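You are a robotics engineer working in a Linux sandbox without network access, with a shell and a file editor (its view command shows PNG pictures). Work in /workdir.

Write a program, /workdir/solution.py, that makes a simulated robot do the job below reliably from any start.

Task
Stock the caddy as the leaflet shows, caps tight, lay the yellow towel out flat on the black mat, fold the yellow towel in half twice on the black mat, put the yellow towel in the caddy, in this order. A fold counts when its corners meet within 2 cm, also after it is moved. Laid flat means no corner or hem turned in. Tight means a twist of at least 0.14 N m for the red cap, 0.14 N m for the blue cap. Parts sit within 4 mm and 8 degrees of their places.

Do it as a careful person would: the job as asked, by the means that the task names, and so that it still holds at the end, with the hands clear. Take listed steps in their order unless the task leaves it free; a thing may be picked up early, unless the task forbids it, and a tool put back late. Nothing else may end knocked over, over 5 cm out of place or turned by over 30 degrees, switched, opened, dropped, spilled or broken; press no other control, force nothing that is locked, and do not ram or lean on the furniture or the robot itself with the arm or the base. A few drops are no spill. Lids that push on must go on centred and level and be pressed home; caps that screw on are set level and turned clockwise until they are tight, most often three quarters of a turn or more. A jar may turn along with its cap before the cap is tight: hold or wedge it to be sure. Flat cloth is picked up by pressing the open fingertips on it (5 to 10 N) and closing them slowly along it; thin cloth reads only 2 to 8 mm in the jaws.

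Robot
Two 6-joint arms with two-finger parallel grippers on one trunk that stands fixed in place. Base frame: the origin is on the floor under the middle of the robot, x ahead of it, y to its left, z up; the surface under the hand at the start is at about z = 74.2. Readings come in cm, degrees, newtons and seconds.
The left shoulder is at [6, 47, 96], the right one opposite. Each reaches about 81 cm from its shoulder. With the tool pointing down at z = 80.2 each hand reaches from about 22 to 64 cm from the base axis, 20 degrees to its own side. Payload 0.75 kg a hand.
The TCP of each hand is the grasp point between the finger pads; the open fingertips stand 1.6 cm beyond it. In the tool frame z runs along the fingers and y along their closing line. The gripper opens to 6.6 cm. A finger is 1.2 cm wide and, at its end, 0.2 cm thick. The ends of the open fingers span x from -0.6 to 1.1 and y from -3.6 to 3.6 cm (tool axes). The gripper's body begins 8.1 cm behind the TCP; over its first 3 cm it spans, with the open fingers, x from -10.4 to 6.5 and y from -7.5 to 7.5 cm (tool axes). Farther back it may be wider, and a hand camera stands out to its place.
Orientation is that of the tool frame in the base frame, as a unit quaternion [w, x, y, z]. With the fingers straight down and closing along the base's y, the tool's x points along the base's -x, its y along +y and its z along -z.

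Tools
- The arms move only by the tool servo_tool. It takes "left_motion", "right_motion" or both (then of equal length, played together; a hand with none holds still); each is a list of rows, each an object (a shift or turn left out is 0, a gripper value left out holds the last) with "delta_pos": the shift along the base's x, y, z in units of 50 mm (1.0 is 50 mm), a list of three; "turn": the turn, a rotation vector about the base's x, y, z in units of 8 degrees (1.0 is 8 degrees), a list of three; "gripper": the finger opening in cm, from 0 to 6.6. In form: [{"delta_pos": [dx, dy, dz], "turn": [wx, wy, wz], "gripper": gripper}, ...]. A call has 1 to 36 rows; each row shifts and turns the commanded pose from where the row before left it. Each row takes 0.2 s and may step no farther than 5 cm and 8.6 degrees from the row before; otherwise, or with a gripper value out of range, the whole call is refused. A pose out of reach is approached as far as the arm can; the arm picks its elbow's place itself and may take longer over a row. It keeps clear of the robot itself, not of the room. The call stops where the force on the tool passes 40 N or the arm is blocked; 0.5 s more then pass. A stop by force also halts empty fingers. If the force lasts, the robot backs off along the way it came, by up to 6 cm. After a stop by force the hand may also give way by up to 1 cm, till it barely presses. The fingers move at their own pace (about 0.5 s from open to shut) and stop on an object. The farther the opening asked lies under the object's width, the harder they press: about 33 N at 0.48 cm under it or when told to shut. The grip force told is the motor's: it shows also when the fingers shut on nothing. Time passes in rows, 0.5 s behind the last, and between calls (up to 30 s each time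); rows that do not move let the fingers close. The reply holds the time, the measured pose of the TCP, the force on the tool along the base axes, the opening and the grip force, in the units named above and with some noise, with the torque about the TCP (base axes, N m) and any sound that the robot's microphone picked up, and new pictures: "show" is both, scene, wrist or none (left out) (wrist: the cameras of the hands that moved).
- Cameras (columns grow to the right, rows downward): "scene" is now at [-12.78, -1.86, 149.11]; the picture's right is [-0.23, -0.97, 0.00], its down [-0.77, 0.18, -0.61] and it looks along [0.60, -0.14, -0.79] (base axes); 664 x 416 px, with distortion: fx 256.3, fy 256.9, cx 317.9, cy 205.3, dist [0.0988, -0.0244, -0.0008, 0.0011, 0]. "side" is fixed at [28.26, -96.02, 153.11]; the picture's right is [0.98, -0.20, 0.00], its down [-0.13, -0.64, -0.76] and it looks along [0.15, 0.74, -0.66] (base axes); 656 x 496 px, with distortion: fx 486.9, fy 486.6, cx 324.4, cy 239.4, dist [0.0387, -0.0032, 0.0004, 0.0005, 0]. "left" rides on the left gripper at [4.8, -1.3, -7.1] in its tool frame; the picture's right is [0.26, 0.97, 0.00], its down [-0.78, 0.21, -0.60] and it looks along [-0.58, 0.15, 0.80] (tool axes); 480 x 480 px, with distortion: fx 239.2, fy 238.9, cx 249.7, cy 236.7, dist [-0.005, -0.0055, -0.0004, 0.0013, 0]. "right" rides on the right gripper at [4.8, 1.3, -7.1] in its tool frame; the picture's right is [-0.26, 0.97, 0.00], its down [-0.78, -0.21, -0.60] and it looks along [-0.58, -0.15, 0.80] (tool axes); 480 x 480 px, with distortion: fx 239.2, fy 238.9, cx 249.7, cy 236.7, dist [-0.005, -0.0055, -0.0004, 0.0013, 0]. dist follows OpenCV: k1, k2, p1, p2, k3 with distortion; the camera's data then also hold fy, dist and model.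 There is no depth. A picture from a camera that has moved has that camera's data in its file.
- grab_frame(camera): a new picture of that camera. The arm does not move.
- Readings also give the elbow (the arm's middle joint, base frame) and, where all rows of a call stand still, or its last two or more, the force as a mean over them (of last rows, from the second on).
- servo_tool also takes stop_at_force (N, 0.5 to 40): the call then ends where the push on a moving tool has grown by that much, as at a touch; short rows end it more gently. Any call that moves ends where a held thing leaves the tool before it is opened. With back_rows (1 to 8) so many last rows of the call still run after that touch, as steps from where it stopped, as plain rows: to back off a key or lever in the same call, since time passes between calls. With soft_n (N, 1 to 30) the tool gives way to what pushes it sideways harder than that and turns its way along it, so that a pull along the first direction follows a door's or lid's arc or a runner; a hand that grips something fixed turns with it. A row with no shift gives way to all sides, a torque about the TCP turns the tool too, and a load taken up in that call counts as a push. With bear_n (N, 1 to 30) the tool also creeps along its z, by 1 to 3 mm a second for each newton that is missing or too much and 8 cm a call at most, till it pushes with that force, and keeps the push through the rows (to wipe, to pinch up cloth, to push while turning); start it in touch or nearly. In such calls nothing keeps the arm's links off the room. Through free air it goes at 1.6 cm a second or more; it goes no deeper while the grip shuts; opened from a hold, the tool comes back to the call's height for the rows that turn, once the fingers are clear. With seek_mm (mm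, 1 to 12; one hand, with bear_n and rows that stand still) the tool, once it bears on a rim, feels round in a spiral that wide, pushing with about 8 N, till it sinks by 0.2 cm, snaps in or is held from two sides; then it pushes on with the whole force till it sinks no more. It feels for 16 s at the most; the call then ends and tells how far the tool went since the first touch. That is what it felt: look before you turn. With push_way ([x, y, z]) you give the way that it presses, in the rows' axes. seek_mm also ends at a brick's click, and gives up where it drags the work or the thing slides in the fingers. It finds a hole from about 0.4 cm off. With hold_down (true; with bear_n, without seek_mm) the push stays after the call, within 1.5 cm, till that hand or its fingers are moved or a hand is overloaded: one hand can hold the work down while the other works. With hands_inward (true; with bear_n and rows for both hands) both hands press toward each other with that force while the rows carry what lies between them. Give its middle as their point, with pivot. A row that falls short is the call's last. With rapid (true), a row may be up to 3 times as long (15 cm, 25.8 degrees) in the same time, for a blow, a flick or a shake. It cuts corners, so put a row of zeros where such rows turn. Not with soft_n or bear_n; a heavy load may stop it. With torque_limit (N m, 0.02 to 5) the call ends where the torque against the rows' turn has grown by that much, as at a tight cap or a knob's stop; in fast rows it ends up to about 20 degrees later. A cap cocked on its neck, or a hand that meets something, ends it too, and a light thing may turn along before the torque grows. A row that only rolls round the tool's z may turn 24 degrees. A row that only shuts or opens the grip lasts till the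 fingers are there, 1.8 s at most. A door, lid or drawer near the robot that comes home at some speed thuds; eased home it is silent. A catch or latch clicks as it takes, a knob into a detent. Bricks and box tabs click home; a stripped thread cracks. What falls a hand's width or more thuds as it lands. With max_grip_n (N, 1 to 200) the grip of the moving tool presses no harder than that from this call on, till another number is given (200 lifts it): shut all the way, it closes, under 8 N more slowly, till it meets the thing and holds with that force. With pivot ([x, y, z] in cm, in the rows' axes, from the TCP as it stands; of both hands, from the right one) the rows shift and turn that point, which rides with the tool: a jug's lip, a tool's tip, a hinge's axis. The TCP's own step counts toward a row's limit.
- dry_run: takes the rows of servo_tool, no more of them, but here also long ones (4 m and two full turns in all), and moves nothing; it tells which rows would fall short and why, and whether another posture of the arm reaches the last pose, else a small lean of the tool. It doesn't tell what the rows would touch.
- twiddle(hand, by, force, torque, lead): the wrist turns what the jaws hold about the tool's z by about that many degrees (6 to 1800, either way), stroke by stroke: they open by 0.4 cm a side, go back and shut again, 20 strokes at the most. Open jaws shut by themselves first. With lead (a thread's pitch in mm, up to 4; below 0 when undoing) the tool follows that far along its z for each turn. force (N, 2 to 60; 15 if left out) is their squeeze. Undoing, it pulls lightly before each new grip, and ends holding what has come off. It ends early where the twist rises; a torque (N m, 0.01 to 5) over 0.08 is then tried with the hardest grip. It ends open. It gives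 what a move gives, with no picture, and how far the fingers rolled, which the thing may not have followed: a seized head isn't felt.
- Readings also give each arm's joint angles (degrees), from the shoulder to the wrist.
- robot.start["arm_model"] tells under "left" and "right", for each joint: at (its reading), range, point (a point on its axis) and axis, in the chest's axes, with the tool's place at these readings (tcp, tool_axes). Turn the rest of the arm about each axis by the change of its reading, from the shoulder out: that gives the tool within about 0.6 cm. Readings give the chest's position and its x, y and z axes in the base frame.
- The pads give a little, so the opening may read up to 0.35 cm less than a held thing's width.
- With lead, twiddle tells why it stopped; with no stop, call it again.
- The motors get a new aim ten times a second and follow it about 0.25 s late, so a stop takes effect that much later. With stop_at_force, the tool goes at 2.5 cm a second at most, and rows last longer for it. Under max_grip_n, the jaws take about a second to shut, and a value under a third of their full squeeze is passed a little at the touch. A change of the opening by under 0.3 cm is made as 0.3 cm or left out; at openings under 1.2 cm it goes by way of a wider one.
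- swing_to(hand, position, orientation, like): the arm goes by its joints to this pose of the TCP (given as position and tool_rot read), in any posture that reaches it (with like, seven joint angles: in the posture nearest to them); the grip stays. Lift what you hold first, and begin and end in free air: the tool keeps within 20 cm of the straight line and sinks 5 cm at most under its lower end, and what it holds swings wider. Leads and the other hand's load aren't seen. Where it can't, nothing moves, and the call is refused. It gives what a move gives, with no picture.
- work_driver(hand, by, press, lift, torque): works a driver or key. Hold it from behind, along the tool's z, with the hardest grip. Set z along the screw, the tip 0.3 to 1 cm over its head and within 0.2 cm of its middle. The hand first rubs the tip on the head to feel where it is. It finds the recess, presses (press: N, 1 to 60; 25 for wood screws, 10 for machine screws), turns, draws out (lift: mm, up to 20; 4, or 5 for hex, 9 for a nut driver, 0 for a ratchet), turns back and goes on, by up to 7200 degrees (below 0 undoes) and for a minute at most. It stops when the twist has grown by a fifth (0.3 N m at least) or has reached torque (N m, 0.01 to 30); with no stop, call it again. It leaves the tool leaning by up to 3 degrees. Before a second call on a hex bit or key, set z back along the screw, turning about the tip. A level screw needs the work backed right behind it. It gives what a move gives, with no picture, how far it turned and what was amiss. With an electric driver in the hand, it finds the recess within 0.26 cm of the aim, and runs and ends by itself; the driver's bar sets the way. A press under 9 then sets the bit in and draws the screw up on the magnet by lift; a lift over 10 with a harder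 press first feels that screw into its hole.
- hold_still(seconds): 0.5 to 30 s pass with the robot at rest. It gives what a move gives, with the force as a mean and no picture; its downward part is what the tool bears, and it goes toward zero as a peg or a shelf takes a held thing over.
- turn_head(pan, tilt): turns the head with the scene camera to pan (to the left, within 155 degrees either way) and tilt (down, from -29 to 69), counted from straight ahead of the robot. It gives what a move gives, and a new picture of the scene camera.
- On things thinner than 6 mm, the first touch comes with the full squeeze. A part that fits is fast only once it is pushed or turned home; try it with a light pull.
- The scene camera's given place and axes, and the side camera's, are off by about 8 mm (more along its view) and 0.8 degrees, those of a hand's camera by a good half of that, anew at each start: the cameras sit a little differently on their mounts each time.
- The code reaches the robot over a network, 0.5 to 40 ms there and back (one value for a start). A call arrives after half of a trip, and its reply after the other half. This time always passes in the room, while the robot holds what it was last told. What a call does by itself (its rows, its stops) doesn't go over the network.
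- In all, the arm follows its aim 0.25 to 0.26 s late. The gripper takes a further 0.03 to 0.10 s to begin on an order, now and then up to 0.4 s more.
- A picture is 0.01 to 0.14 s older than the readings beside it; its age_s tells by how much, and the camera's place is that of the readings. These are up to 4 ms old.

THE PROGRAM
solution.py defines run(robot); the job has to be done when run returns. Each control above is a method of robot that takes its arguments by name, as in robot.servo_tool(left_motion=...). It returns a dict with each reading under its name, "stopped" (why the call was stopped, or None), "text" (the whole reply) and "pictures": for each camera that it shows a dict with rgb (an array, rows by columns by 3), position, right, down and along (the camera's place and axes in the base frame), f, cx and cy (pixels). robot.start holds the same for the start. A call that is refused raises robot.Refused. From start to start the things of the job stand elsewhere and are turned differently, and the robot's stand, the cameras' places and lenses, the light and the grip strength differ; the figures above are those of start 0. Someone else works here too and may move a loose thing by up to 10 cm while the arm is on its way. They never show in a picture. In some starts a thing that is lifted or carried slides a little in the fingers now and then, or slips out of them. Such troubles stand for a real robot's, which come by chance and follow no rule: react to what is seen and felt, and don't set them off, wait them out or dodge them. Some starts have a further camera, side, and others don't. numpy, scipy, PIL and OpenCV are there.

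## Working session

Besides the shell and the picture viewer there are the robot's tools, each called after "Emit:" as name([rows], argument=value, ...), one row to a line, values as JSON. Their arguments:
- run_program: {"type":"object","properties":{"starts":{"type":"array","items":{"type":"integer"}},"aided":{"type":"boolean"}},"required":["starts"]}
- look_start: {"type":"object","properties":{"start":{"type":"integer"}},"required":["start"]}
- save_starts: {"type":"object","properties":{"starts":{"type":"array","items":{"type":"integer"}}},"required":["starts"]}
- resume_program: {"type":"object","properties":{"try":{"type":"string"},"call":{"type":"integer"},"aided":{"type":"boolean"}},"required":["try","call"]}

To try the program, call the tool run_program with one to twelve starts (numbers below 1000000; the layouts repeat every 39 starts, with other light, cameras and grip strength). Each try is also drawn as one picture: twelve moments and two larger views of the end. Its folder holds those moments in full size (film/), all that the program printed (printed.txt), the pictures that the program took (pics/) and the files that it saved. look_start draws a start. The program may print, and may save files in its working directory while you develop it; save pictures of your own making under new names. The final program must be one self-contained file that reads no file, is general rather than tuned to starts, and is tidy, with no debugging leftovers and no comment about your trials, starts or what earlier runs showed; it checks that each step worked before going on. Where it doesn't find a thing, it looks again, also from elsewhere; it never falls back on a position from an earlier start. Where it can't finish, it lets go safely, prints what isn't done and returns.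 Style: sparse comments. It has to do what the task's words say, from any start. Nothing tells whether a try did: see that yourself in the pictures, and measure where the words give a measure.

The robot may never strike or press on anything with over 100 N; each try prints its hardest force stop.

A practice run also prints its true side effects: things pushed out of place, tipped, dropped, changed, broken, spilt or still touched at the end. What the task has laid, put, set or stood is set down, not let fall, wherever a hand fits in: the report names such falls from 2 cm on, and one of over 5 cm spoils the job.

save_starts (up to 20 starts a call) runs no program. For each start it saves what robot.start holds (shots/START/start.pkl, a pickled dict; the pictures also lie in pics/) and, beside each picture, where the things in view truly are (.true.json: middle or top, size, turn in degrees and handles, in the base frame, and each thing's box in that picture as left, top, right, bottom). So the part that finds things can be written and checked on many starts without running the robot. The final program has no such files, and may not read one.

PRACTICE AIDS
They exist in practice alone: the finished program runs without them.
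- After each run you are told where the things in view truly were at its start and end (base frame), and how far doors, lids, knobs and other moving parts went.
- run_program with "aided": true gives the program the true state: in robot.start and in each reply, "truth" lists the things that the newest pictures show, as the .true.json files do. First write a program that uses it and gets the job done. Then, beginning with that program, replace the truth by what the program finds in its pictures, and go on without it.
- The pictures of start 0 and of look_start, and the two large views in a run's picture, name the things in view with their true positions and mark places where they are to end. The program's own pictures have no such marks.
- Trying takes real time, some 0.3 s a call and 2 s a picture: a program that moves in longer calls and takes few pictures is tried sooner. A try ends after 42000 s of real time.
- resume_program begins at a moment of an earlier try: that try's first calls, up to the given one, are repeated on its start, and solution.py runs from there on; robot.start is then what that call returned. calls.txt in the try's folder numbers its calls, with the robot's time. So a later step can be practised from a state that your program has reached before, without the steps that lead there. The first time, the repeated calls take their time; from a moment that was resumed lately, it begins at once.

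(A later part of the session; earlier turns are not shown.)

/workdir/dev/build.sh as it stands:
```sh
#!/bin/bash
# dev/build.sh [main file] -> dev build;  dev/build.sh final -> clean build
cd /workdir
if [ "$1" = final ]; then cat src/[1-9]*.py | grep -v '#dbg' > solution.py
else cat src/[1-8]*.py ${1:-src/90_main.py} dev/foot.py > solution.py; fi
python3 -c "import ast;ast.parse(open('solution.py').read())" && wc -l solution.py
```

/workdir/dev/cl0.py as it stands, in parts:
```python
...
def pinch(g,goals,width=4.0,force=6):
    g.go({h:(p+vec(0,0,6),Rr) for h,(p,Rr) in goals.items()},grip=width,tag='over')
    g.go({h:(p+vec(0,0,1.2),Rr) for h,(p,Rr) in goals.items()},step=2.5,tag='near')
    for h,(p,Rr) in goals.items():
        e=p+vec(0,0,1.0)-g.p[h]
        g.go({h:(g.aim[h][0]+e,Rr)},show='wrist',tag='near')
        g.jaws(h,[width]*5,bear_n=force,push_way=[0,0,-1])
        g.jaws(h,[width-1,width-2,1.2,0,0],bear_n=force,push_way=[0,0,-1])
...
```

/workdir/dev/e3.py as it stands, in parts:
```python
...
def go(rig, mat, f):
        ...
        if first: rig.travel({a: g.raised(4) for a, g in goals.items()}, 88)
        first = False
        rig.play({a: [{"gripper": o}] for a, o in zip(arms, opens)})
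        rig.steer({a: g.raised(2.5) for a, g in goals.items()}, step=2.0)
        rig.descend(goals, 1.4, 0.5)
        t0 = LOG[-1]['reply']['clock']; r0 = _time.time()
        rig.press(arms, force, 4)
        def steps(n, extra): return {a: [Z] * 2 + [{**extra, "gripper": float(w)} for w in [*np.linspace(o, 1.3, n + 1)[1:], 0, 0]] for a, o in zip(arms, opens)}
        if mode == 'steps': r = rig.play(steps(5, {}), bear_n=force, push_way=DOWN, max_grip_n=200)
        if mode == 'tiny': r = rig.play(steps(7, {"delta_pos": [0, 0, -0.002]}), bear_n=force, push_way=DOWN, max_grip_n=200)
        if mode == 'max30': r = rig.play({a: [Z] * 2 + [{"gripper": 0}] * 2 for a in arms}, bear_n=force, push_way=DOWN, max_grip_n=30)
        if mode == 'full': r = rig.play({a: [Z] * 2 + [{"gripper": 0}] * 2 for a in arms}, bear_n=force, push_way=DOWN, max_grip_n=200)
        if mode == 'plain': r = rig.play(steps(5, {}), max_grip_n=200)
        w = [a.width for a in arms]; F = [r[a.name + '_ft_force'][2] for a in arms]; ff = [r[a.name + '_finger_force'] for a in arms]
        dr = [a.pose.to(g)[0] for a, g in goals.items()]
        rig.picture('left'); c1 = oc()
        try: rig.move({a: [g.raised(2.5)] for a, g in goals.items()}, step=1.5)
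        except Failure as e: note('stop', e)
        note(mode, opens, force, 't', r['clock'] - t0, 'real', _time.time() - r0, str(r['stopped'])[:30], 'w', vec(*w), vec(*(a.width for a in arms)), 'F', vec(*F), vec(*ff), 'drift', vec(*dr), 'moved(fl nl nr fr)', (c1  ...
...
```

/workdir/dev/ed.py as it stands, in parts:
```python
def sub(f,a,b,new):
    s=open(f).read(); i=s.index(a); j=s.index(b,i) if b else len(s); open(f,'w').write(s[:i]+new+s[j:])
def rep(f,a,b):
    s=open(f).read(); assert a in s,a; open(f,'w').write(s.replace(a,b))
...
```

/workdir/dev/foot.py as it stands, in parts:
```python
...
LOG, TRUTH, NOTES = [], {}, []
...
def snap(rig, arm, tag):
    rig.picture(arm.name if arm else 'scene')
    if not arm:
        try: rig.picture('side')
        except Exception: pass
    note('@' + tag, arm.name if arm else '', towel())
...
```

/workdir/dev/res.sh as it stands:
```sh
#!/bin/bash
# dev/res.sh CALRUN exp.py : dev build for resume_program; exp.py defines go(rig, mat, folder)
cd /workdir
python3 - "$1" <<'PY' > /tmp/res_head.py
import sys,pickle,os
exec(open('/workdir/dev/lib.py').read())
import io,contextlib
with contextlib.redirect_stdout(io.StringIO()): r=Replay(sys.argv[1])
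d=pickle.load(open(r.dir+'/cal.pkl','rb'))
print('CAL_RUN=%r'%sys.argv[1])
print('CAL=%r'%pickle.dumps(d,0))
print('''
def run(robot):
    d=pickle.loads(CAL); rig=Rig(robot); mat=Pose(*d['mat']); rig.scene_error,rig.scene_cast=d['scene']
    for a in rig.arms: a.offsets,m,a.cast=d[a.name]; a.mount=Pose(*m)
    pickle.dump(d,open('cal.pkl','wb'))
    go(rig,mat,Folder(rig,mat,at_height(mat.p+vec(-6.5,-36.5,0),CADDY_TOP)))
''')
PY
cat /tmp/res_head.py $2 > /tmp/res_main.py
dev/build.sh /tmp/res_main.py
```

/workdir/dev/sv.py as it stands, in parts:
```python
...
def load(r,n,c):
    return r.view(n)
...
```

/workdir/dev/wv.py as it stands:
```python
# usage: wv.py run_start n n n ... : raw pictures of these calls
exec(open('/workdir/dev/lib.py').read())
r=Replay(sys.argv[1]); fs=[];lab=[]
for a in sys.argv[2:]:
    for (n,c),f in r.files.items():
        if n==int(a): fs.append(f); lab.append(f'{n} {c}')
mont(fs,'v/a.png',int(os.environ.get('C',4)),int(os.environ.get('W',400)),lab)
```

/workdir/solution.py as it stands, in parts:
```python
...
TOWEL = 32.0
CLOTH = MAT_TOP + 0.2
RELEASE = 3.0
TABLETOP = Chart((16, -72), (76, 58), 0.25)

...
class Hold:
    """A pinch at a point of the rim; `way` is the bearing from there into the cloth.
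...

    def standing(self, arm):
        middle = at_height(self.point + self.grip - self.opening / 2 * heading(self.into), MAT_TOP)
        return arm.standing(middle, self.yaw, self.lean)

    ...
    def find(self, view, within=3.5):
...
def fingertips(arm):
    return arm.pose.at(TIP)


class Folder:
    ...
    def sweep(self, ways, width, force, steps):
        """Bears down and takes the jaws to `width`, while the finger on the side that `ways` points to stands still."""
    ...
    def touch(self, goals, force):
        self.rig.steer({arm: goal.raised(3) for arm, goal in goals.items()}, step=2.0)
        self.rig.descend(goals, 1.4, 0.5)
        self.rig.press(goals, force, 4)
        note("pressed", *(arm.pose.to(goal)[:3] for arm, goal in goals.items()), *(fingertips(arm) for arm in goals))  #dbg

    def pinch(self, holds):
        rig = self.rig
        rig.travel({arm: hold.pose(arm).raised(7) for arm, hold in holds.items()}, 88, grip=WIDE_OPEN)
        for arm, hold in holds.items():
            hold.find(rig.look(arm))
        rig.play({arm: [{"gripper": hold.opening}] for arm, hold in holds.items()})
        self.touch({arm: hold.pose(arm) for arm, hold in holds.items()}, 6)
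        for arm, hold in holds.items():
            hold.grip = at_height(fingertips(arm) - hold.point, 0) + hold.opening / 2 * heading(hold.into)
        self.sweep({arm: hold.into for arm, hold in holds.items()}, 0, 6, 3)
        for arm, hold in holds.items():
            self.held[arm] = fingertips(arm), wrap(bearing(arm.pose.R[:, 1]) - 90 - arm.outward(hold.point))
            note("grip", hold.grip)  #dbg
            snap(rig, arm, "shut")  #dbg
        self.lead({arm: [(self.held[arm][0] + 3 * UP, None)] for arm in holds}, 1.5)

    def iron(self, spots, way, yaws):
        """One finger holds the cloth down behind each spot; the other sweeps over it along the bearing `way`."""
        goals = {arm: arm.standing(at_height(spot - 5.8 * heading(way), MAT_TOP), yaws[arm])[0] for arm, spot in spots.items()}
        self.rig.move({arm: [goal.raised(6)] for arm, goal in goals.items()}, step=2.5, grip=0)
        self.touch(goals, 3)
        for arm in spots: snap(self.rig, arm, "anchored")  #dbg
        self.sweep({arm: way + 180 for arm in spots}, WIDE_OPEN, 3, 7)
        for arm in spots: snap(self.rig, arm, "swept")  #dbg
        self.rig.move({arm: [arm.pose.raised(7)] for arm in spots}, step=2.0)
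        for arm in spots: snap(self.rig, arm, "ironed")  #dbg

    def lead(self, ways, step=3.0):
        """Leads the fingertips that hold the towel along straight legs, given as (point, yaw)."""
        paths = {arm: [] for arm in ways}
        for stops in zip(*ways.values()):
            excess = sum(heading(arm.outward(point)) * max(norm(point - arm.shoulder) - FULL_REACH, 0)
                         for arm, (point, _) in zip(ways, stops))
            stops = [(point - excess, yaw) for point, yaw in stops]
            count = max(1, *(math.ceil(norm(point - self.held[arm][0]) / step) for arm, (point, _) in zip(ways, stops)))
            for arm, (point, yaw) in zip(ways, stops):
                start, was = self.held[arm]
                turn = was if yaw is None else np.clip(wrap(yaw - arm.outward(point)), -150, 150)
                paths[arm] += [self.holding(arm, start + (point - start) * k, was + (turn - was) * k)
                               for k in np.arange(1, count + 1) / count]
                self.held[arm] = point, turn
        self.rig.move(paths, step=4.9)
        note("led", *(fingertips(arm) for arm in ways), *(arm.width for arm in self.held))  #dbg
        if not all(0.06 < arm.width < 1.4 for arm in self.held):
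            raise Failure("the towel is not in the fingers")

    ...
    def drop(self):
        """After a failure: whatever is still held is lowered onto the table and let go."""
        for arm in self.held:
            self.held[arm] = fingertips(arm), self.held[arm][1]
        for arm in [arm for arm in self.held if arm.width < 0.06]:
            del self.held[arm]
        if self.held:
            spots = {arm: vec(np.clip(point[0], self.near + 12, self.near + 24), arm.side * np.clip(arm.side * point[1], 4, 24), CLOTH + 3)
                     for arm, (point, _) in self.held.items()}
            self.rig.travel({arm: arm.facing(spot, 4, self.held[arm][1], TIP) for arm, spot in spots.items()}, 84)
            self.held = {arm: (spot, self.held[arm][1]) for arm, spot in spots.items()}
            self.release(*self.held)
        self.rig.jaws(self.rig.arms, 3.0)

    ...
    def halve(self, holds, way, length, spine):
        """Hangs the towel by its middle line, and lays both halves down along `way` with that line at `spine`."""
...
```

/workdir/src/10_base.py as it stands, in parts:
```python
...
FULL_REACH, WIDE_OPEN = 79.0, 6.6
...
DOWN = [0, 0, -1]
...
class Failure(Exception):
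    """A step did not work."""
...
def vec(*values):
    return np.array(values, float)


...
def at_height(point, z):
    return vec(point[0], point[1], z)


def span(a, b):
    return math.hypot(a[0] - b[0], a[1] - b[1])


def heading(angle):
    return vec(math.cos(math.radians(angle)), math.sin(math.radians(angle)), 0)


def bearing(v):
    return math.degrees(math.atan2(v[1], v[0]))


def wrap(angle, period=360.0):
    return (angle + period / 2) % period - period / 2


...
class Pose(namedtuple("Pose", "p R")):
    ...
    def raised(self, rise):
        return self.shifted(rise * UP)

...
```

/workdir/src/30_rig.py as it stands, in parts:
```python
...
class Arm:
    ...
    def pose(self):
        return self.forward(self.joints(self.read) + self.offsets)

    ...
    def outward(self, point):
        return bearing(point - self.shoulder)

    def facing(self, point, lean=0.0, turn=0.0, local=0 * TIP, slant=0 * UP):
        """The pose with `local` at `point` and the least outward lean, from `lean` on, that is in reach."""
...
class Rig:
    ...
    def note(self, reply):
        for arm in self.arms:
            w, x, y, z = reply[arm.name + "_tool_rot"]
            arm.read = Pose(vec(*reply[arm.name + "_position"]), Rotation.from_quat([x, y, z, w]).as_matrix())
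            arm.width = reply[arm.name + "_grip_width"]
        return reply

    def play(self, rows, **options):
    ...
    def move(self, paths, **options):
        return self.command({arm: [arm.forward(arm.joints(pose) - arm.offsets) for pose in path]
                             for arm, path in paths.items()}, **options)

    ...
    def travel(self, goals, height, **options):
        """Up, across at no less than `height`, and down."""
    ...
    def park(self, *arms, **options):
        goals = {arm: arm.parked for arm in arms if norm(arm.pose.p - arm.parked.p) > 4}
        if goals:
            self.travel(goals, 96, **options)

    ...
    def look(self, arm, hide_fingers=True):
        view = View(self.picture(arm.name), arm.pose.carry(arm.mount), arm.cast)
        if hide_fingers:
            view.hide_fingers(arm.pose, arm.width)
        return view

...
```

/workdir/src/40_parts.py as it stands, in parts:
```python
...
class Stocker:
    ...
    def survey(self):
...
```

```bash
cd /workdir
cat > /tmp/p.py <<'E'
exec(open('/workdir/dev/ed.py').read())
rep(C,'push_way=DOWN, max_grip_n=30)','push_way=DOWN, max_grip_n=200)')
sub(C,'    def pinch(self, holds):','    def iron(self','''    def pinch(self, holds):
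        rig, missing = self.rig, dict(holds)
        for _ in range(3):
            rig.travel({arm: hold.pose(arm).raised(7) for arm, hold in missing.items()}, 88, grip=WIDE_OPEN)
            for arm, hold in missing.items():
                hold.find(rig.look(arm))
            rig.play({arm: [{"gripper": hold.opening}] for arm, hold in missing.items()})
            self.touch({arm: hold.pose(arm) for arm, hold in missing.items()}, 6)
            grips = {arm: at_height(fingertips(arm) - hold.point, 0) + hold.opening / 2 * heading(hold.into)
                     for arm, hold in missing.items()}
            self.sweep({arm: hold.into for arm, hold in missing.items()}, 0, 6, 3)
            for arm in missing: snap(rig, arm, "shut")  #dbg
            rig.move({arm: [arm.pose.raised(1.5), arm.pose.raised(3)] for arm in missing}, step=1.5)
            for arm, hold in list(missing.items()):
                note("grip", grips[arm], arm.width, LOG[-1]["reply"][arm.name + "_finger_force"])  #dbg
                if arm.width > NIPPED:
                    missing.pop(arm).grip = grips[arm]
                    self.held[arm] = fingertips(arm), wrap(bearing(arm.pose.R[:, 1]) - 90 - arm.outward(hold.point))
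                else:
                    hold.deepen()
            if not missing:
                return
        raise Failure("the towel doesn't come into the fingers")

''')
rep(C,'''    def standing(self, arm):
        middle''','''    def deepen(self):
        self.grip, self.opening, self.dip = self.grip + 0.7 * heading(self.into), self.opening + 0.9, self.dip + 1.5

    def standing(self, arm):
        middle''')
rep(C,'RELEASE = 3.0\n','NIPPED, RELEASE = 0.06, 3.0\n')
rep(C,'all(0.06 < arm.width < 1.4','all(NIPPED < arm.width < 1.4')
rep(C,'if arm.width < 0.06]','if arm.width < NIPPED]')
E
python3 /tmp/p.py; cat dev/ed.py
cat > dev/e7.py <<'E'
def own():
    return [vec(*c) for c in TRUTH['yellow towel']['own_corners']]
def views(rig, spots):
    rig.travel({arm: arm.facing(vec(*p), 0) for arm, p in zip(rig.arms, spots)}, 92)
    for arm in rig.arms: snap(rig, arm, 'above')
def go(rig, mat, f):
    left, right = rig.arms
    corners, ahead = f.survey().corners()
    note('seen', *corners)
    views(rig, [(36, 6, 92), (40, -28, 92)])
    c = [min(own(), key=lambda p: span(p, k)) for k in corners]
    holds = {arm: Hold(at_height((c[a] + c[b]) / 2, CLOTH), ahead - 90 * arm.side, False, depth=2.4, yaw=ahead, dip=4)
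             for arm, a, b in ((left, 2, 3), (right, 0, 1))}
    f.halve(holds, ahead + 180, TOWEL, vec(f.near + 4, -11, 0))
    corners, ahead = f.survey().corners()
    note("half", vec(*(span(corners[k - 1], corners[k]) for k in range(4))), ahead, *corners)
    views(rig, [(34, 6, 90), (38, -28, 90)])
    rig.park(*rig.arms)
    f.splay = 30
    holds = {arm: Hold((corners[a] + corners[b]) / 2, ahead + 90 - 90 * arm.side, False, depth=2.8,
                       yaw=ahead - 90 * arm.side, dip=6, lean=30) for arm, a, b in ((left, 3, 0), (right, 1, 2))}
    f.halve(holds, ahead - 90, TOWEL, vec(f.near + 12, -16, 0))
    f.splay = 0
    corners, ahead = f.survey().corners()
    note("quarter", vec(*(span(corners[k - 1], corners[k]) for k in range(4))), ahead, *corners)
    rig.travel({rig.right: rig.right.facing(vec(38, -4, 88))}, 90); snap(rig, rig.right, 'end')
E
dev/res.sh 010_start10 dev/e7.py; sed -n 1,200p dev/mock.py | head -120
```

```text
def sub(f,a,b,new):
    s=open(f).read(); i=s.index(a); j=s.index(b,i) if b else len(s); open(f,'w').write(s[:i]+new+s[j:])
def rep(f,a,b):
    s=open(f).read(); assert a in s,a; open(f,'w').write(s.replace(a,b))
B,V,G,P,C,M=['/workdir/src/'+n+'.py' for n in('10_base','20_vision','30_rig','40_parts','50_cloth','90_main')]
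1409 solution.py
import sys
exec(open('/workdir/dev/lib.py').read())
from scipy.spatial.transform import Rotation as Ro
S0=shot(0)
class Mock:
    Refused=RuntimeError
    def __init__(self,mat,seed,S=32.,N=15):
        self.rng=rng=np.random.default_rng(seed); self.mat=mat; self.N=N; self.clock=0.; self.film=[]
        g=np.mgrid[0:N,0:N].reshape(2,-1).T*S/(N-1); self.uv=g; idx=np.arange(N*N).reshape(N,N)
        E=[(idx[:-1],idx[1:],1),(idx[:,:-1],idx[:,1:],1),(idx[:-1,:-1],idx[1:,1:],.7),(idx[1:,:-1],idx[:-1,1:],.7),(idx[:-2],idx[2:],.08),(idx[:,:-2],idx[:,2:],.08)]
        self.a=np.concatenate([e[0].ravel() for e in E]); self.b=np.concatenate([e[1].ravel() for e in E]); self.k=np.concatenate([np.full(e[0].size,e[2]) for e in E])
        self.l=np.linalg.norm(g[self.a]-g[self.b],axis=1)
        self.quads=np.stack([idx[:-1,:-1],idx[1:,:-1],idx[1:,1:],idx[:-1,1:]],-1).reshape(-1,4); self.cs=[idx[0,0],idx[-1,0],idx[-1,-1],idx[0,-1]]
        u,v=(g[:,0]+g[:,1]-S)/2**.5,(g[:,0]-g[:,1])/2**.5
        self.x=np.column_stack([56+v*.3+np.sin(u/3+rng.random()*6),25+u*.6,77+2*np.sin(v*.9)+rng.random(N*N)*.3]); self.v=0*self.x
        self.arms={'left':Arm('left',1),'right':Arm('right',-1)}; self.pose={n:a.parked for n,a in self.arms.items()}; self.w={n:6.6 for n in self.arms}; self.att={n:None for n in self.arms}
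        self.mount={n:rawpose_rel(n) for n in self.arms}
        for _ in range(40): self.step()
        self.start=self.reply()
    def step(self,dt=.025):
        x0=self.x.copy(); self.v[:,2]-=981*dt*.6; self.v*=.9; x=self.x+self.v*dt; n=len(x); push=np.zeros(n)
        for it in range(14):
            d=x[self.b]-x[self.a]; L=np.linalg.norm(d,axis=1)+1e-9; c=d*((L-self.l)/L*self.k*.27)[:,None]
            for j in range(3): x[:,j]+=np.bincount(self.a,c[:,j],n)-np.bincount(self.b,c[:,j],n)
            for nme,at in self.att.items():
                if at is not None:
                    tip=self.pose[nme].at(TIP); r=x-tip; L=np.linalg.norm(r,axis=1)+1e-9; x=tip+r*np.minimum(1,at[1]/L)[:,None]
            pen=np.maximum(74.35-x[:,2],0); x[:,2]+=pen; t=x[:,:2]-x0[:,:2]; L=np.linalg.norm(t,axis=1)+1e-9; push+=pen*.8; use=np.minimum(L,push); push-=use; x[:,:2]-=t*(use/L)[:,None]
        self.v=(x-x0)/dt; self.x=x; self.clock+=dt
    def reply(self,pics={}):
        r={'stopped':None,'clock':self.clock,'pictures':pics,'truth':[{'name':'yellow towel','own_corners':self.x[self.cs].round(1).tolist(),'top_z':round(self.x[:,2].max(),1)}]}
        for n,p in self.pose.items():
            q=Ro.from_matrix(p.R).as_quat(); r[n+'_position']=p.p.tolist(); r[n+'_tool_rot']=[q[3],*q[:3]]; r[n+'_grip_width']=self.w[n] if self.att[n] is None else .25; r[n+'_ft_force']=r[n+'_torque']=[0,0,0]
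        return r
    def servo_tool(self,left_motion=None,right_motion=None,**o):
        M={n:m for n,m in(('left',left_motion),('right',right_motion)) if m}
        assert len({len(m) for m in M.values()})==1 and len(next(iter(M.values())))<=36
        for k in range(len(next(iter(M.values())))):
            for s in range(8):
                for n,m in M.items():
                    d,t=np.array(m[k].get('delta_pos',[0,0,0]))*5,np.array(m[k].get('turn',[0,0,0]))*8; assert norm(d)<=5 and norm(t)<=8.6*(3 if o.get('rapid') else 1)
                    self.pose[n]=self.pose[n].nudged(np.r_[d,t]/8)
                if any(a is not None for a in self.att.values()) or abs(self.v).max()>3: self.step()
                else: self.clock+=.025
            for n,m in M.items():
                q=self.arms[n].joints(self.pose[n])
                if not(-97<q[1]<72 and 20<q[2]<170 and abs(q[4])<124 and abs(q[5])<172) or norm(self.arms[n].forward(q).p-self.pose[n].p)>.1: print('!! limit',n,q,self.pose[n].p)
                w=m[k].get('gripper')
                if w is not None:
                    if w==0 and self.w[n]>0:
                        d=np.linalg.norm((self.x-self.pose[n].at(TIP))[:,:2],axis=1); near=np.where(d<max(1.6,d.min()+.01))[0]
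                        if d.min()<2.2: self.att[n]=(near,np.maximum((np.linalg.norm(self.uv[:,None]-self.uv[near],axis=2)+d[near]*.5).min(1),.01))
                    if w>0: self.att[n]=None
                    self.w[n]=w
            if norm(self.pose['left'].p-self.pose['right'].p)<21: print('!! close',self.pose['left'].p,self.pose['right'].p)
        for _ in range(20): self.step()
        return self.reply()
    def grab_frame(self,camera):
        p=dict(S0['pictures'][camera]); pose=SCENE if camera=='scene' else self.pose[camera].carry(self.mount[camera])
        v=View({**p,'rgb':p['rgb'][:2,:2]},pose,np.zeros(3)); im=np.zeros_like(p['rgb']); im[:]=(72,100,84)
        def poly(pts,col):
            if (pose.local(pts)[:,2]>1).all(): cv2.fillConvexPoly(im,(np.clip(v.project(pts),-3000,3000)*16).astype(np.int32),col,cv2.LINE_AA,4)
        for i in range(6):
            for j in range(6): poly(self.mat.at((np.array([[0,0,0],[1,0,0],[1,1,0],[0,1,0]])+vec(i-3,j-3,0))/6*vec(42,44,0)),(60,60,60))
        for q in self.quads: poly(self.x[q],(200,170,70))
        if camera=='scene': self.film.append(im[80:400,120:520,::-1].copy())
        p.update(rgb=im,position=pose.p,right=pose.R[:,0],down=pose.R[:,1],along=pose.R[:,2]); return self.reply({camera:p})
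def rawpose_rel(n):
    w,x,y,z=S0[n+'_tool_rot']; return Pose(vec(*S0[n+'_position']),Ro.from_quat([x,y,z,w]).as_matrix()).relative(rawpose(S0['pictures'][n]))
SCENE=rawpose(S0['pictures']['scene'])
def setup(mx,my,seed=0):
    mat=upright(vec(mx,my,MAT_TOP)); m=Mock(mat,seed); LOG.clear(); rig=Rig(_Tap(m)); rig.scene_cast=np.zeros(3)
    for a in rig.arms: a.mount,a.cast=m.mount[a.name],np.zeros(3)
    return m,rig,Folder(rig,mat,mat.p+vec(-6.5,-36.5,0))
if __name__=='__main__':
    mx,my=float(sys.argv[1]),float(sys.argv[2]); m,rig,f=setup(mx,my,int(sys.argv[3]))
    ECHO=False
    for kv in sys.argv[4:]: OPT[kv.split('=')[0]]=float(kv.split('=')[1])
    try: f.stow(*f.fold_twice(*f.flatten()))
    except Exception: traceback.print_exc()
    print('\n'.join(n[:150] for n in NOTES if n.split()[1] in('FAIL','kite','second','state','half','quarter','beside','@survey'))); print('clock',m.clock)
    mont(m.film,'/workdir/v/mock.png',6,260)
```

Emit:
resume_program(try="010_start10", call=362, aided=true)

```text
start 10: the program ran to its end; ended at 507 s after 16 calls; force stops 0; side effects: wj towel is still touched; picture: runs/019_start10/film.png
truly, at the start (base frame, cm): red sample bottle middle [35.8, 30.6, 78.3], turned -122.0 degrees; blue sample bottle middle [26.2, 40.3, 78.3], turned 93.0 degrees; red cap middle [39.5, 40.9, 74.8], turned 38.0 degrees; blue cap middle [34.9, 22.8, 74.8], turned 152.0 degrees; yellow towel middle [56.1, 29.8, 76.0], its own corners [[50.7, 27.7, 74.1], [54.9, 18.0, 74.1], [56.7, 20.4, 75.0], [50.5, 41.0, 74.1]], 20% lying open; black mat top [44.5, -8.0, 74.2], turned -90.0 degrees; caddy top [38.0, -44.5, 74.4], turned -90.0 degrees
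truly, at the end (base frame, cm): red sample bottle middle [52.7, -38.7, 78.7], turned 128.0 degrees; blue sample bottle middle [52.7, -50.3, 78.7], turned -71.0 degrees; red cap middle [52.7, -38.7, 82.8], turned -138.0 degrees; blue cap middle [52.7, -50.3, 82.9], turned 39.0 degrees; yellow towel middle [41.1, -11.3, 74.5], its own corners [[56.4, 5.2, 74.8], [25.8, 4.5, 74.3], [27.3, -27.6, 74.3], [57.2, -27.0, 74.8]], 93% lying open; black mat top [44.5, -8.0, 74.2], turned -90.0 degrees; caddy top [38.1, -44.5, 74.4], turned -90.0 degrees; caddy middle [41.6, -44.5, 75.8], turned -90.0 degrees; leaflet middle [78.8, -42.5, 87.3], turned -94.0 degrees
              for arm, path in paths.items()}, **options)
                         ^^^^^^^^^^^^^^^^^^^^^^^^^^^^^^^^^^^^^^^^^^^
  File "solution.py", line 522, in command
    raise Failure(reply["stopped"])
<run_path>.Failure: stopped in row 4 (right hand): the held thing left the tool; the commanded pose is now the measured one
```

```bash
cd /workdir; cut -c1-200 runs/019_start10/notes.txt
```

```text
1 @survey 1071.62 open 0.97 top 75.8 own [[56.9,5.1,74.9],[24.9,4.1,74.3],[27.3,-27.5,74.4],[57.3,-27.0,74.9]]
1 seen [27.50 -27.25 74.40] [58.00 -27.50 74.40] [58.50 4.00 74.40] [25.75 4.00 74.40]
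3 @above left open 0.97 top 75.8 own [[56.9,5.1,74.9],[24.9,4.1,74.3],[27.3,-27.5,74.4],[57.3,-27.0,74.9]]
4 @above right open 0.97 top 75.8 own [[56.9,5.1,74.9],[24.9,4.1,74.3],[27.3,-27.5,74.4],[57.3,-27.0,74.9]]
6 find [40.90 4.80 74.40] [0.00 0.20 0.00] -0.17 183.16
7 find [42.30 -27.85 74.40] [0.00 -0.60 0.00] 0.07 182.97
12 pressed [-0.24 0.14 -0.21] [-0.18 0.06 -0.30] [41.15 3.90 74.41] [42.49 -27.15 74.50]
13 sweep 0.04 0.37 anchor slid [0.79 0.39 0.02] [0.67 -0.70 0.01] 
14 @shut left open 0.92 top 75.8 own [[56.5,5.2,74.8],[25.8,4.5,74.3],[27.3,-27.7,74.3],[57.2,-27.0,74.8]]
15 @shut right open 0.92 top 75.8 own [[56.5,5.2,74.8],[25.8,4.5,74.3],[27.3,-27.7,74.3],[57.2,-27.0,74.8]]
16 EXC Traceback (most recent call last):   File "solution.py", line 1404, in run     _run(_Tap(robot))     ~~~~^^^^^^^^^^^^^   File "solution.py", line 1325, in run     go(rig,mat,Folder(rig,mat,at_h
```

```bash
cd /workdir; C=2 W=600 python3 dev/wv.py 019_start10 6 7 14 15; python3 - <<'E'
import pickle
L=pickle.load(open('/workdir/runs/019_start10/log.pkl','rb'))
for i in (11,12,13,14,16):
    r=L[i]['reply']; print(i,[(k,r.get(k)) for k in r if k.endswith(('position','force','width')) and not k.startswith('chest')])
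print(L[13]['args']); print(L[13]['reply']['text'][:900])
E
```

```text
11 [('left_position', [40.94, 5.22, 76.19]), ('left_ft_force', [-4.3, 6.2, 3.6]), ('left_grip_width', 3.29), ('left_finger_force', 0.0), ('right_position', [42.28, -27.05, 76.12]), ('right_ft_force', [-2.1, -0.5, 2.3]), ('right_grip_width', 3.29), ('right_finger_force', 0.0)]
12 [('left_position', [41.05, 5.06, 75.97]), ('left_ft_force', [-8.3, 10.3, 14.3]), ('left_mean force', [-5.74, 7.19, 8.59]), ('left_grip_width', 3.37), ('left_finger_force', 2.4), ('right_position', [42.37, -27.04, 75.92]), ('right_ft_force', [-6.9, -3.7, 15.5]), ('right_mean force', [-4.63, -2.71, 11.52]), ('right_grip_width', 3.33), ('right_finger_force', 0.7)]
13 [('left_position', [41.86, 3.77, 75.99]), ('left_ft_force', [-9.9, 14.7, 10.3]), ('left_grip_width', 0.04), ('left_finger_force', 30.7), ('right_position', [43.03, -26.26, 75.93]), ('right_ft_force', [-9.2, -10.2, 12.3]), ('right_grip_width', 0.37), ('right_finger_force', 4.9)]
14 []
16 [('left_position', [41.49, 4.34, 76.86]), ('left_ft_force', [1.8, -1.4, -1.1]), ('left_grip_width', 0.04), ('left_finger_force', 30.6), ('right_position', [42.73, -26.48, 77.7]), ('right_ft_force', [0.2, -1.1, -0.7]), ('right_grip_width', 0.0), ('right_finger_force', 24.1)]
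{'left_motion': [{'delta_pos': [0.054726061804501666, -0.017429070799696272, 0.0]}, {'delta_pos': [0, 0, 0]}, {'delta_pos': [-2.3945644834374355e-05, -0.06880604723296563, 0.0], 'gripper': 2.68}, {'delta_pos': [-2.3945644834374365e-05, -0.06880604723296566, 0.0], 'gripper': 1.99}, {'delta_pos': [-2.3945644834374355e-05, -0.06880604723296563, 0.0], 'gripper': 1.3}, {'delta_pos': [-4.511498302128503e-05, -0.12963458174326858, 0.0], 'gripper': 0.0}, {'gripper': 0}], 'right_motion': [{'delta_pos': [0.05101789053141763, 0.05422448611814577, 0.0]}, {'delta_pos': [0, 0, 0]}, {'delta_pos': [0.00023306407391275084, 0.0674869234932923, 0.0], 'gripper': 2.6533333333333333}, {'delta_pos': [0.00023306407391275084, 0.0674869234932923, 0.0], 'gripper': 1.9766666666666666}, {'delta_pos': [0.00023306407391275081, 0.06748692349329229, 0.0], 'gripper': 1.3}, {'delta_pos': [0.0004477585656451863, 0.12965468060287683, 0.0], 'gripper': 0.0}, {'gripper': 0}], 'bear_n': 6, 'push_way': [0, 0, -1], 'max_grip_n': 200}
clock: 505.3
left_position: [41.86, 3.77, 75.99]
left_tool_rot: [0.036, -0.011, 0.999, -0.028]
left_ft_force: [-9.9, 14.7, 10.3]
left_torque: [-0.17, 0.05, -0.01]
left_grip_width: 0.04
left_finger_force: 30.7
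left_joint angles: [50.8, 53.0, 0.0, 63.5, -1.4, 58.3, 52.7]
left_elbow: [23.4, 25.71, 109.3]
right_position: [43.03, -26.26, 75.93]
right_tool_rot: [0.046, 0.009, 0.999, 0.028]
right_ft_force: [-9.2, -10.2, 12.3]
right_torque: [0.11, -0.07, 0.03]
right_grip_width: 0.37
right_finger_force: 4.9
right_joint angles: [29.2, 31.4, 0.0, 107.8, 0.4, 34.7, 29.9]
right_elbow: [24.09, -36.89, 118.49]
left joints allow a turn about the tool's z of: [220.0, -120.0]
right joints allow a turn about the tool's z of: [140.0, -200.0]
chest position: [-0.03, 0.01, 96.0]
chest axes: [[1.0, 0.0, 0.0004], [0.0, 1.0, -0.0001], [-0.0004, 0.0001, 1.0]]
head pan, tilt: [-6.0, 47.9]
```

View /workdir/v/a.png

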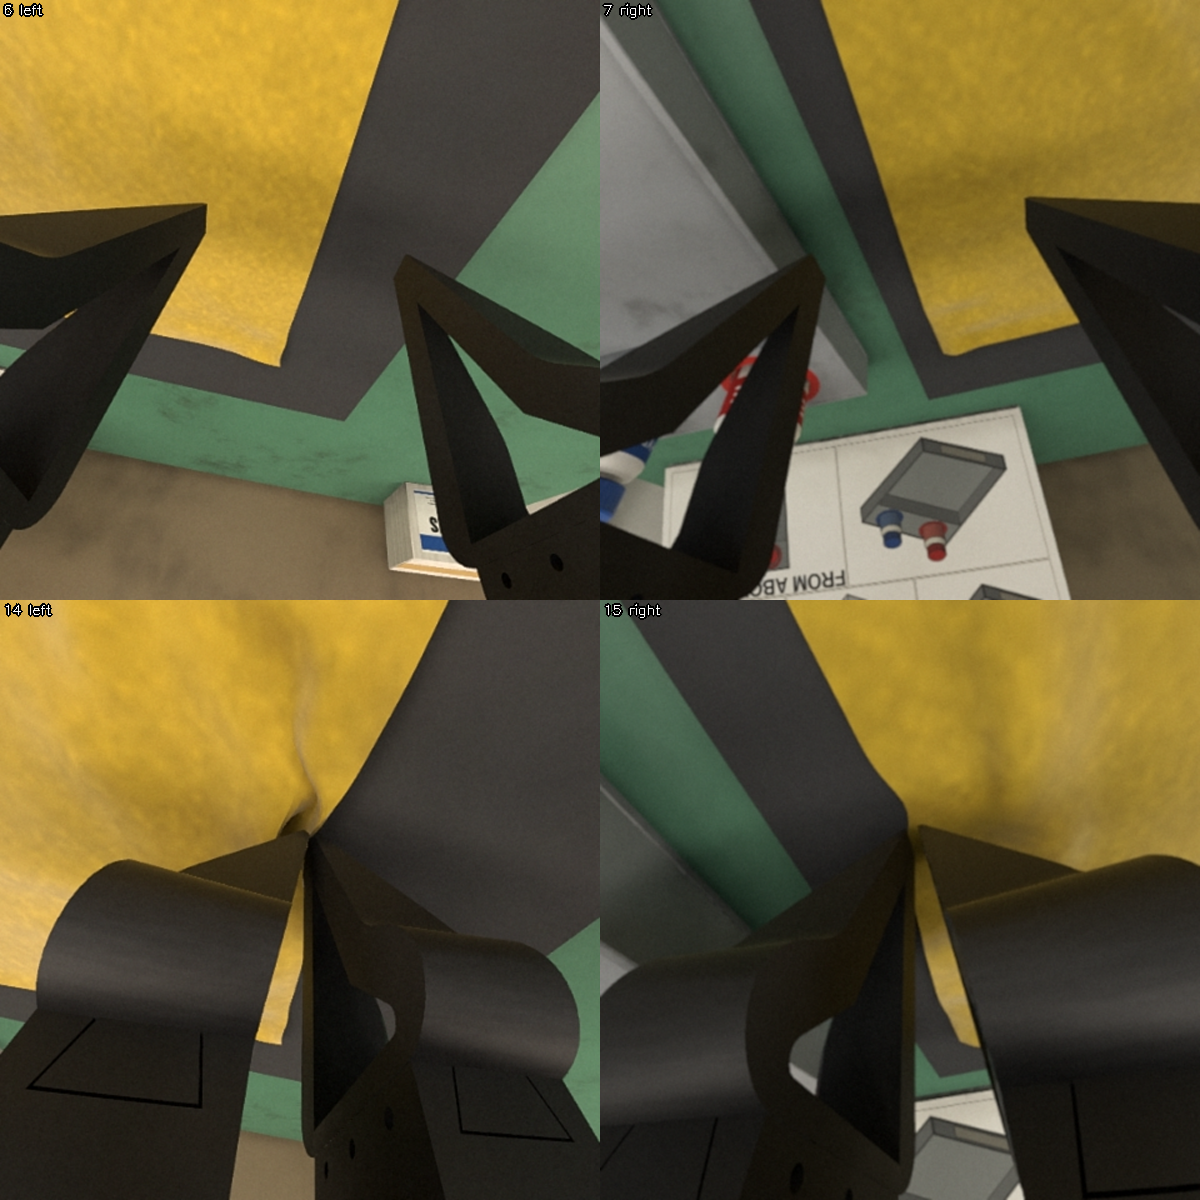

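```bash
cd /workdir
sed -n '/def fold_twice/,/def stow/p' dev/cloth_v3.py; cut -c1-190 runs/017_start10/notes.txt | head -42
```

```text
    def fold_twice(self, corners, ahead):
        left, right = self.rig.arms
        holds = {arm: Hold(corner, ahead - 45 * arm.side, True, ahead, depth, 1.1 * heading(ahead - 90 * arm.side), ahead - 90 * arm.side, dip)
                 for arm, corner, depth, dip in ((left, corners[3], 1.8, 2), (right, corners[0], 1.8, 2))}
        marks = {left: Hold(corners[2], ahead - 135), right: Hold(corners[1], ahead + 135)}
        self.fold(holds, marks, ahead, span(corners[0], corners[1]), 12.0)
        corners, ahead = self.survey().corners()
        note("half", vec(*(span(corners[k - 1], corners[k]) for k in range(4))), ahead)  #dbg
        hold = Hold(corners[1], ahead + 135, True, ahead + 90, 2.8, -4.5 * heading(ahead), ahead, 4)
        self.fold({right: hold}, {right: Hold(corners[2], ahead - 135)}, ahead + 90, span(corners[1], corners[2]), 4.0)
        corners, ahead = self.survey().corners()
        note("quarter", vec(*(span(corners[k - 1], corners[k]) for k in range(4))), ahead)  #dbg
        return corners, ahead

    def stow(self, corners, ahead):
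1 @survey 1071.62 open 0.97 top 75.8 own [[56.9,5.1,74.9],[24.9,4.1,74.3],[27.3,-27.5,74.4],[57.3,-27.0,74.9]]
3 find [25.55 3.80 74.40] [-0.20 -0.20 0.00] 0.49 101.96
4 find [27.30 -27.45 74.40] [-0.20 -0.20 0.00] 3.83 118.43
9 pressed [-0.04 -0.02 -0.14] [0.05 -0.09 -0.24] [26.05 2.72 74.34] [27.70 -26.26 74.43]
10 sweep 0.78 0.26 anchor slid [-0.47 -0.25 0.09] [-0.29 0.20 0.04] 
10 grip [1.85 -1.08 0.00]
11 @shut left open 0.95 top 75.8 own [[56.0,5.4,74.7],[25.5,3.9,74.2],[28.3,-27.2,74.8],[57.1,-26.7,74.8]]
11 grip [1.75 1.19 0.00]
12 @shut right open 0.95 top 75.8 own [[56.0,5.4,74.7],[25.5,3.9,74.2],[28.3,-27.2,74.8],[57.1,-26.7,74.8]]
13 led [26.18 3.42 75.53] [28.40 -26.62 76.63] 0.18 0.30
14 led [34.88 3.31 79.78] [36.46 -26.45 80.01] 0.18 0.30
16 @over  open 0.56 top 81.2 own [[46.3,3.6,74.7],[34.3,4.1,78.8],[36.1,-27.5,80.4],[46.4,-28.3,74.9]]
17 find [47.20 3.00 74.40] [0.70 -1.00 0.00] 3.32 100.09
17 end [47.20 3.00 74.40] [1.85 -1.08 0.00] [44.05 1.92 74.40]
18 find [47.20 -28.50 74.40] [1.20 -1.00 0.00] 4.01 105.42
18 end [47.20 -28.50 74.40] [1.75 1.19 0.00] [44.15 -27.31 74.40]
19 led [43.65 2.18 75.56] [43.75 -27.58 75.87] 0.18 0.30
23 @down left open 0.45 top 77.4 own [[46.4,3.6,74.4],[43.6,2.5,74.4],[43.7,-28.3,75.2],[46.3,-28.4,75.1]]
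24 @down right open 0.45 top 77.4 own [[46.4,3.6,74.4],[43.6,2.5,74.4],[43.7,-28.3,75.2],[46.3,-28.4,75.1]]
25 open [0.06 0.54 -0.46] [-0.17 -0.05 -0.11]
27 @freed left open 0.47 top 77.2 own [[46.3,3.6,74.6],[44.1,2.9,75.9],[45.7,-28.6,76.1],[46.5,-28.6,74.6]]
28 @freed right open 0.47 top 77.2 own [[46.3,3.6,74.6],[44.1,2.9,75.9],[45.7,-28.6,76.1],[46.5,-28.6,74.6]]
33 pressed [-0.09 0.19 -0.28] [0.04 -0.10 -0.41] [41.49 1.81 74.48] [41.35 -27.40 74.61]
34 @anchored left open 0.47 top 77.2 own [[46.3,3.6,74.6],[44.1,2.8,75.9],[45.9,-28.6,76.0],[46.5,-28.6,74.5]]
35 @anchored right open 0.47 top 77.2 own [[46.3,3.6,74.6],[44.1,2.8,75.9],[45.9,-28.6,76.0],[46.5,-28.6,74.5]]
36 sweep 6.59 6.59 anchor slid [-0.62 -0.77 0.04] [-0.05 0.41 -0.01] 
37 @swept left open 0.48 top 76.5 own [[46.4,3.6,74.3],[47.0,2.5,74.3],[48.8,-28.0,74.3],[46.5,-28.7,74.3]]
38 @swept right open 0.48 top 76.5 own [[46.4,3.6,74.3],[47.0,2.5,74.3],[48.8,-28.0,74.3],[46.5,-28.7,74.3]]
40 @ironed left open 0.48 top 76.4 own [[46.4,3.6,74.4],[46.7,2.8,75.6],[48.2,-28.1,75.1],[46.5,-28.7,74.3]]
41 @ironed right open 0.48 top 76.4 own [[46.4,3.6,74.4],[46.7,2.8,75.6],[48.2,-28.1,75.1],[46.5,-28.7,74.3]]
43 @survey 546.25 open 0.48 top 76.4 own [[46.4,3.6,74.4],[46.7,2.8,75.6],[48.2,-28.1,75.1],[46.5,-28.7,74.3]]
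43 half [32.50 17.00 30.75 16.07] 0.00
45 find [49.00 -28.55 74.40] [0.00 0.20 0.00] 3.89 100.00
50 pressed [0.03 -0.25 -0.34] [44.47 -27.34 74.54]
51 sweep 0.55 anchor slid [0.45 -0.39 0.00] 
51 grip [-4.53 3.06 0.00]
52 @shut right open 0.46 top 77.1 own [[46.4,3.6,74.4],[46.7,2.8,75.6],[48.1,-26.0,77.1],[46.5,-26.8,74.4]]
53 led [44.24 -26.62 75.91] 0.55
54 led [44.33 -12.23 79.70] 0.55
56 @over  open 0.34 top 81.8 own [[46.7,1.8,74.3],[47.0,1.1,75.6],[47.6,-12.2,81.8],[45.8,-12.8,79.3]]
57 find [48.50 1.00 74.40] [0.00 3.00 0.00] 4.05 75.77
57 end [48.50 1.00 74.40] [-4.53 3.06 0.00] [43.97 -3.36 74.40]
```

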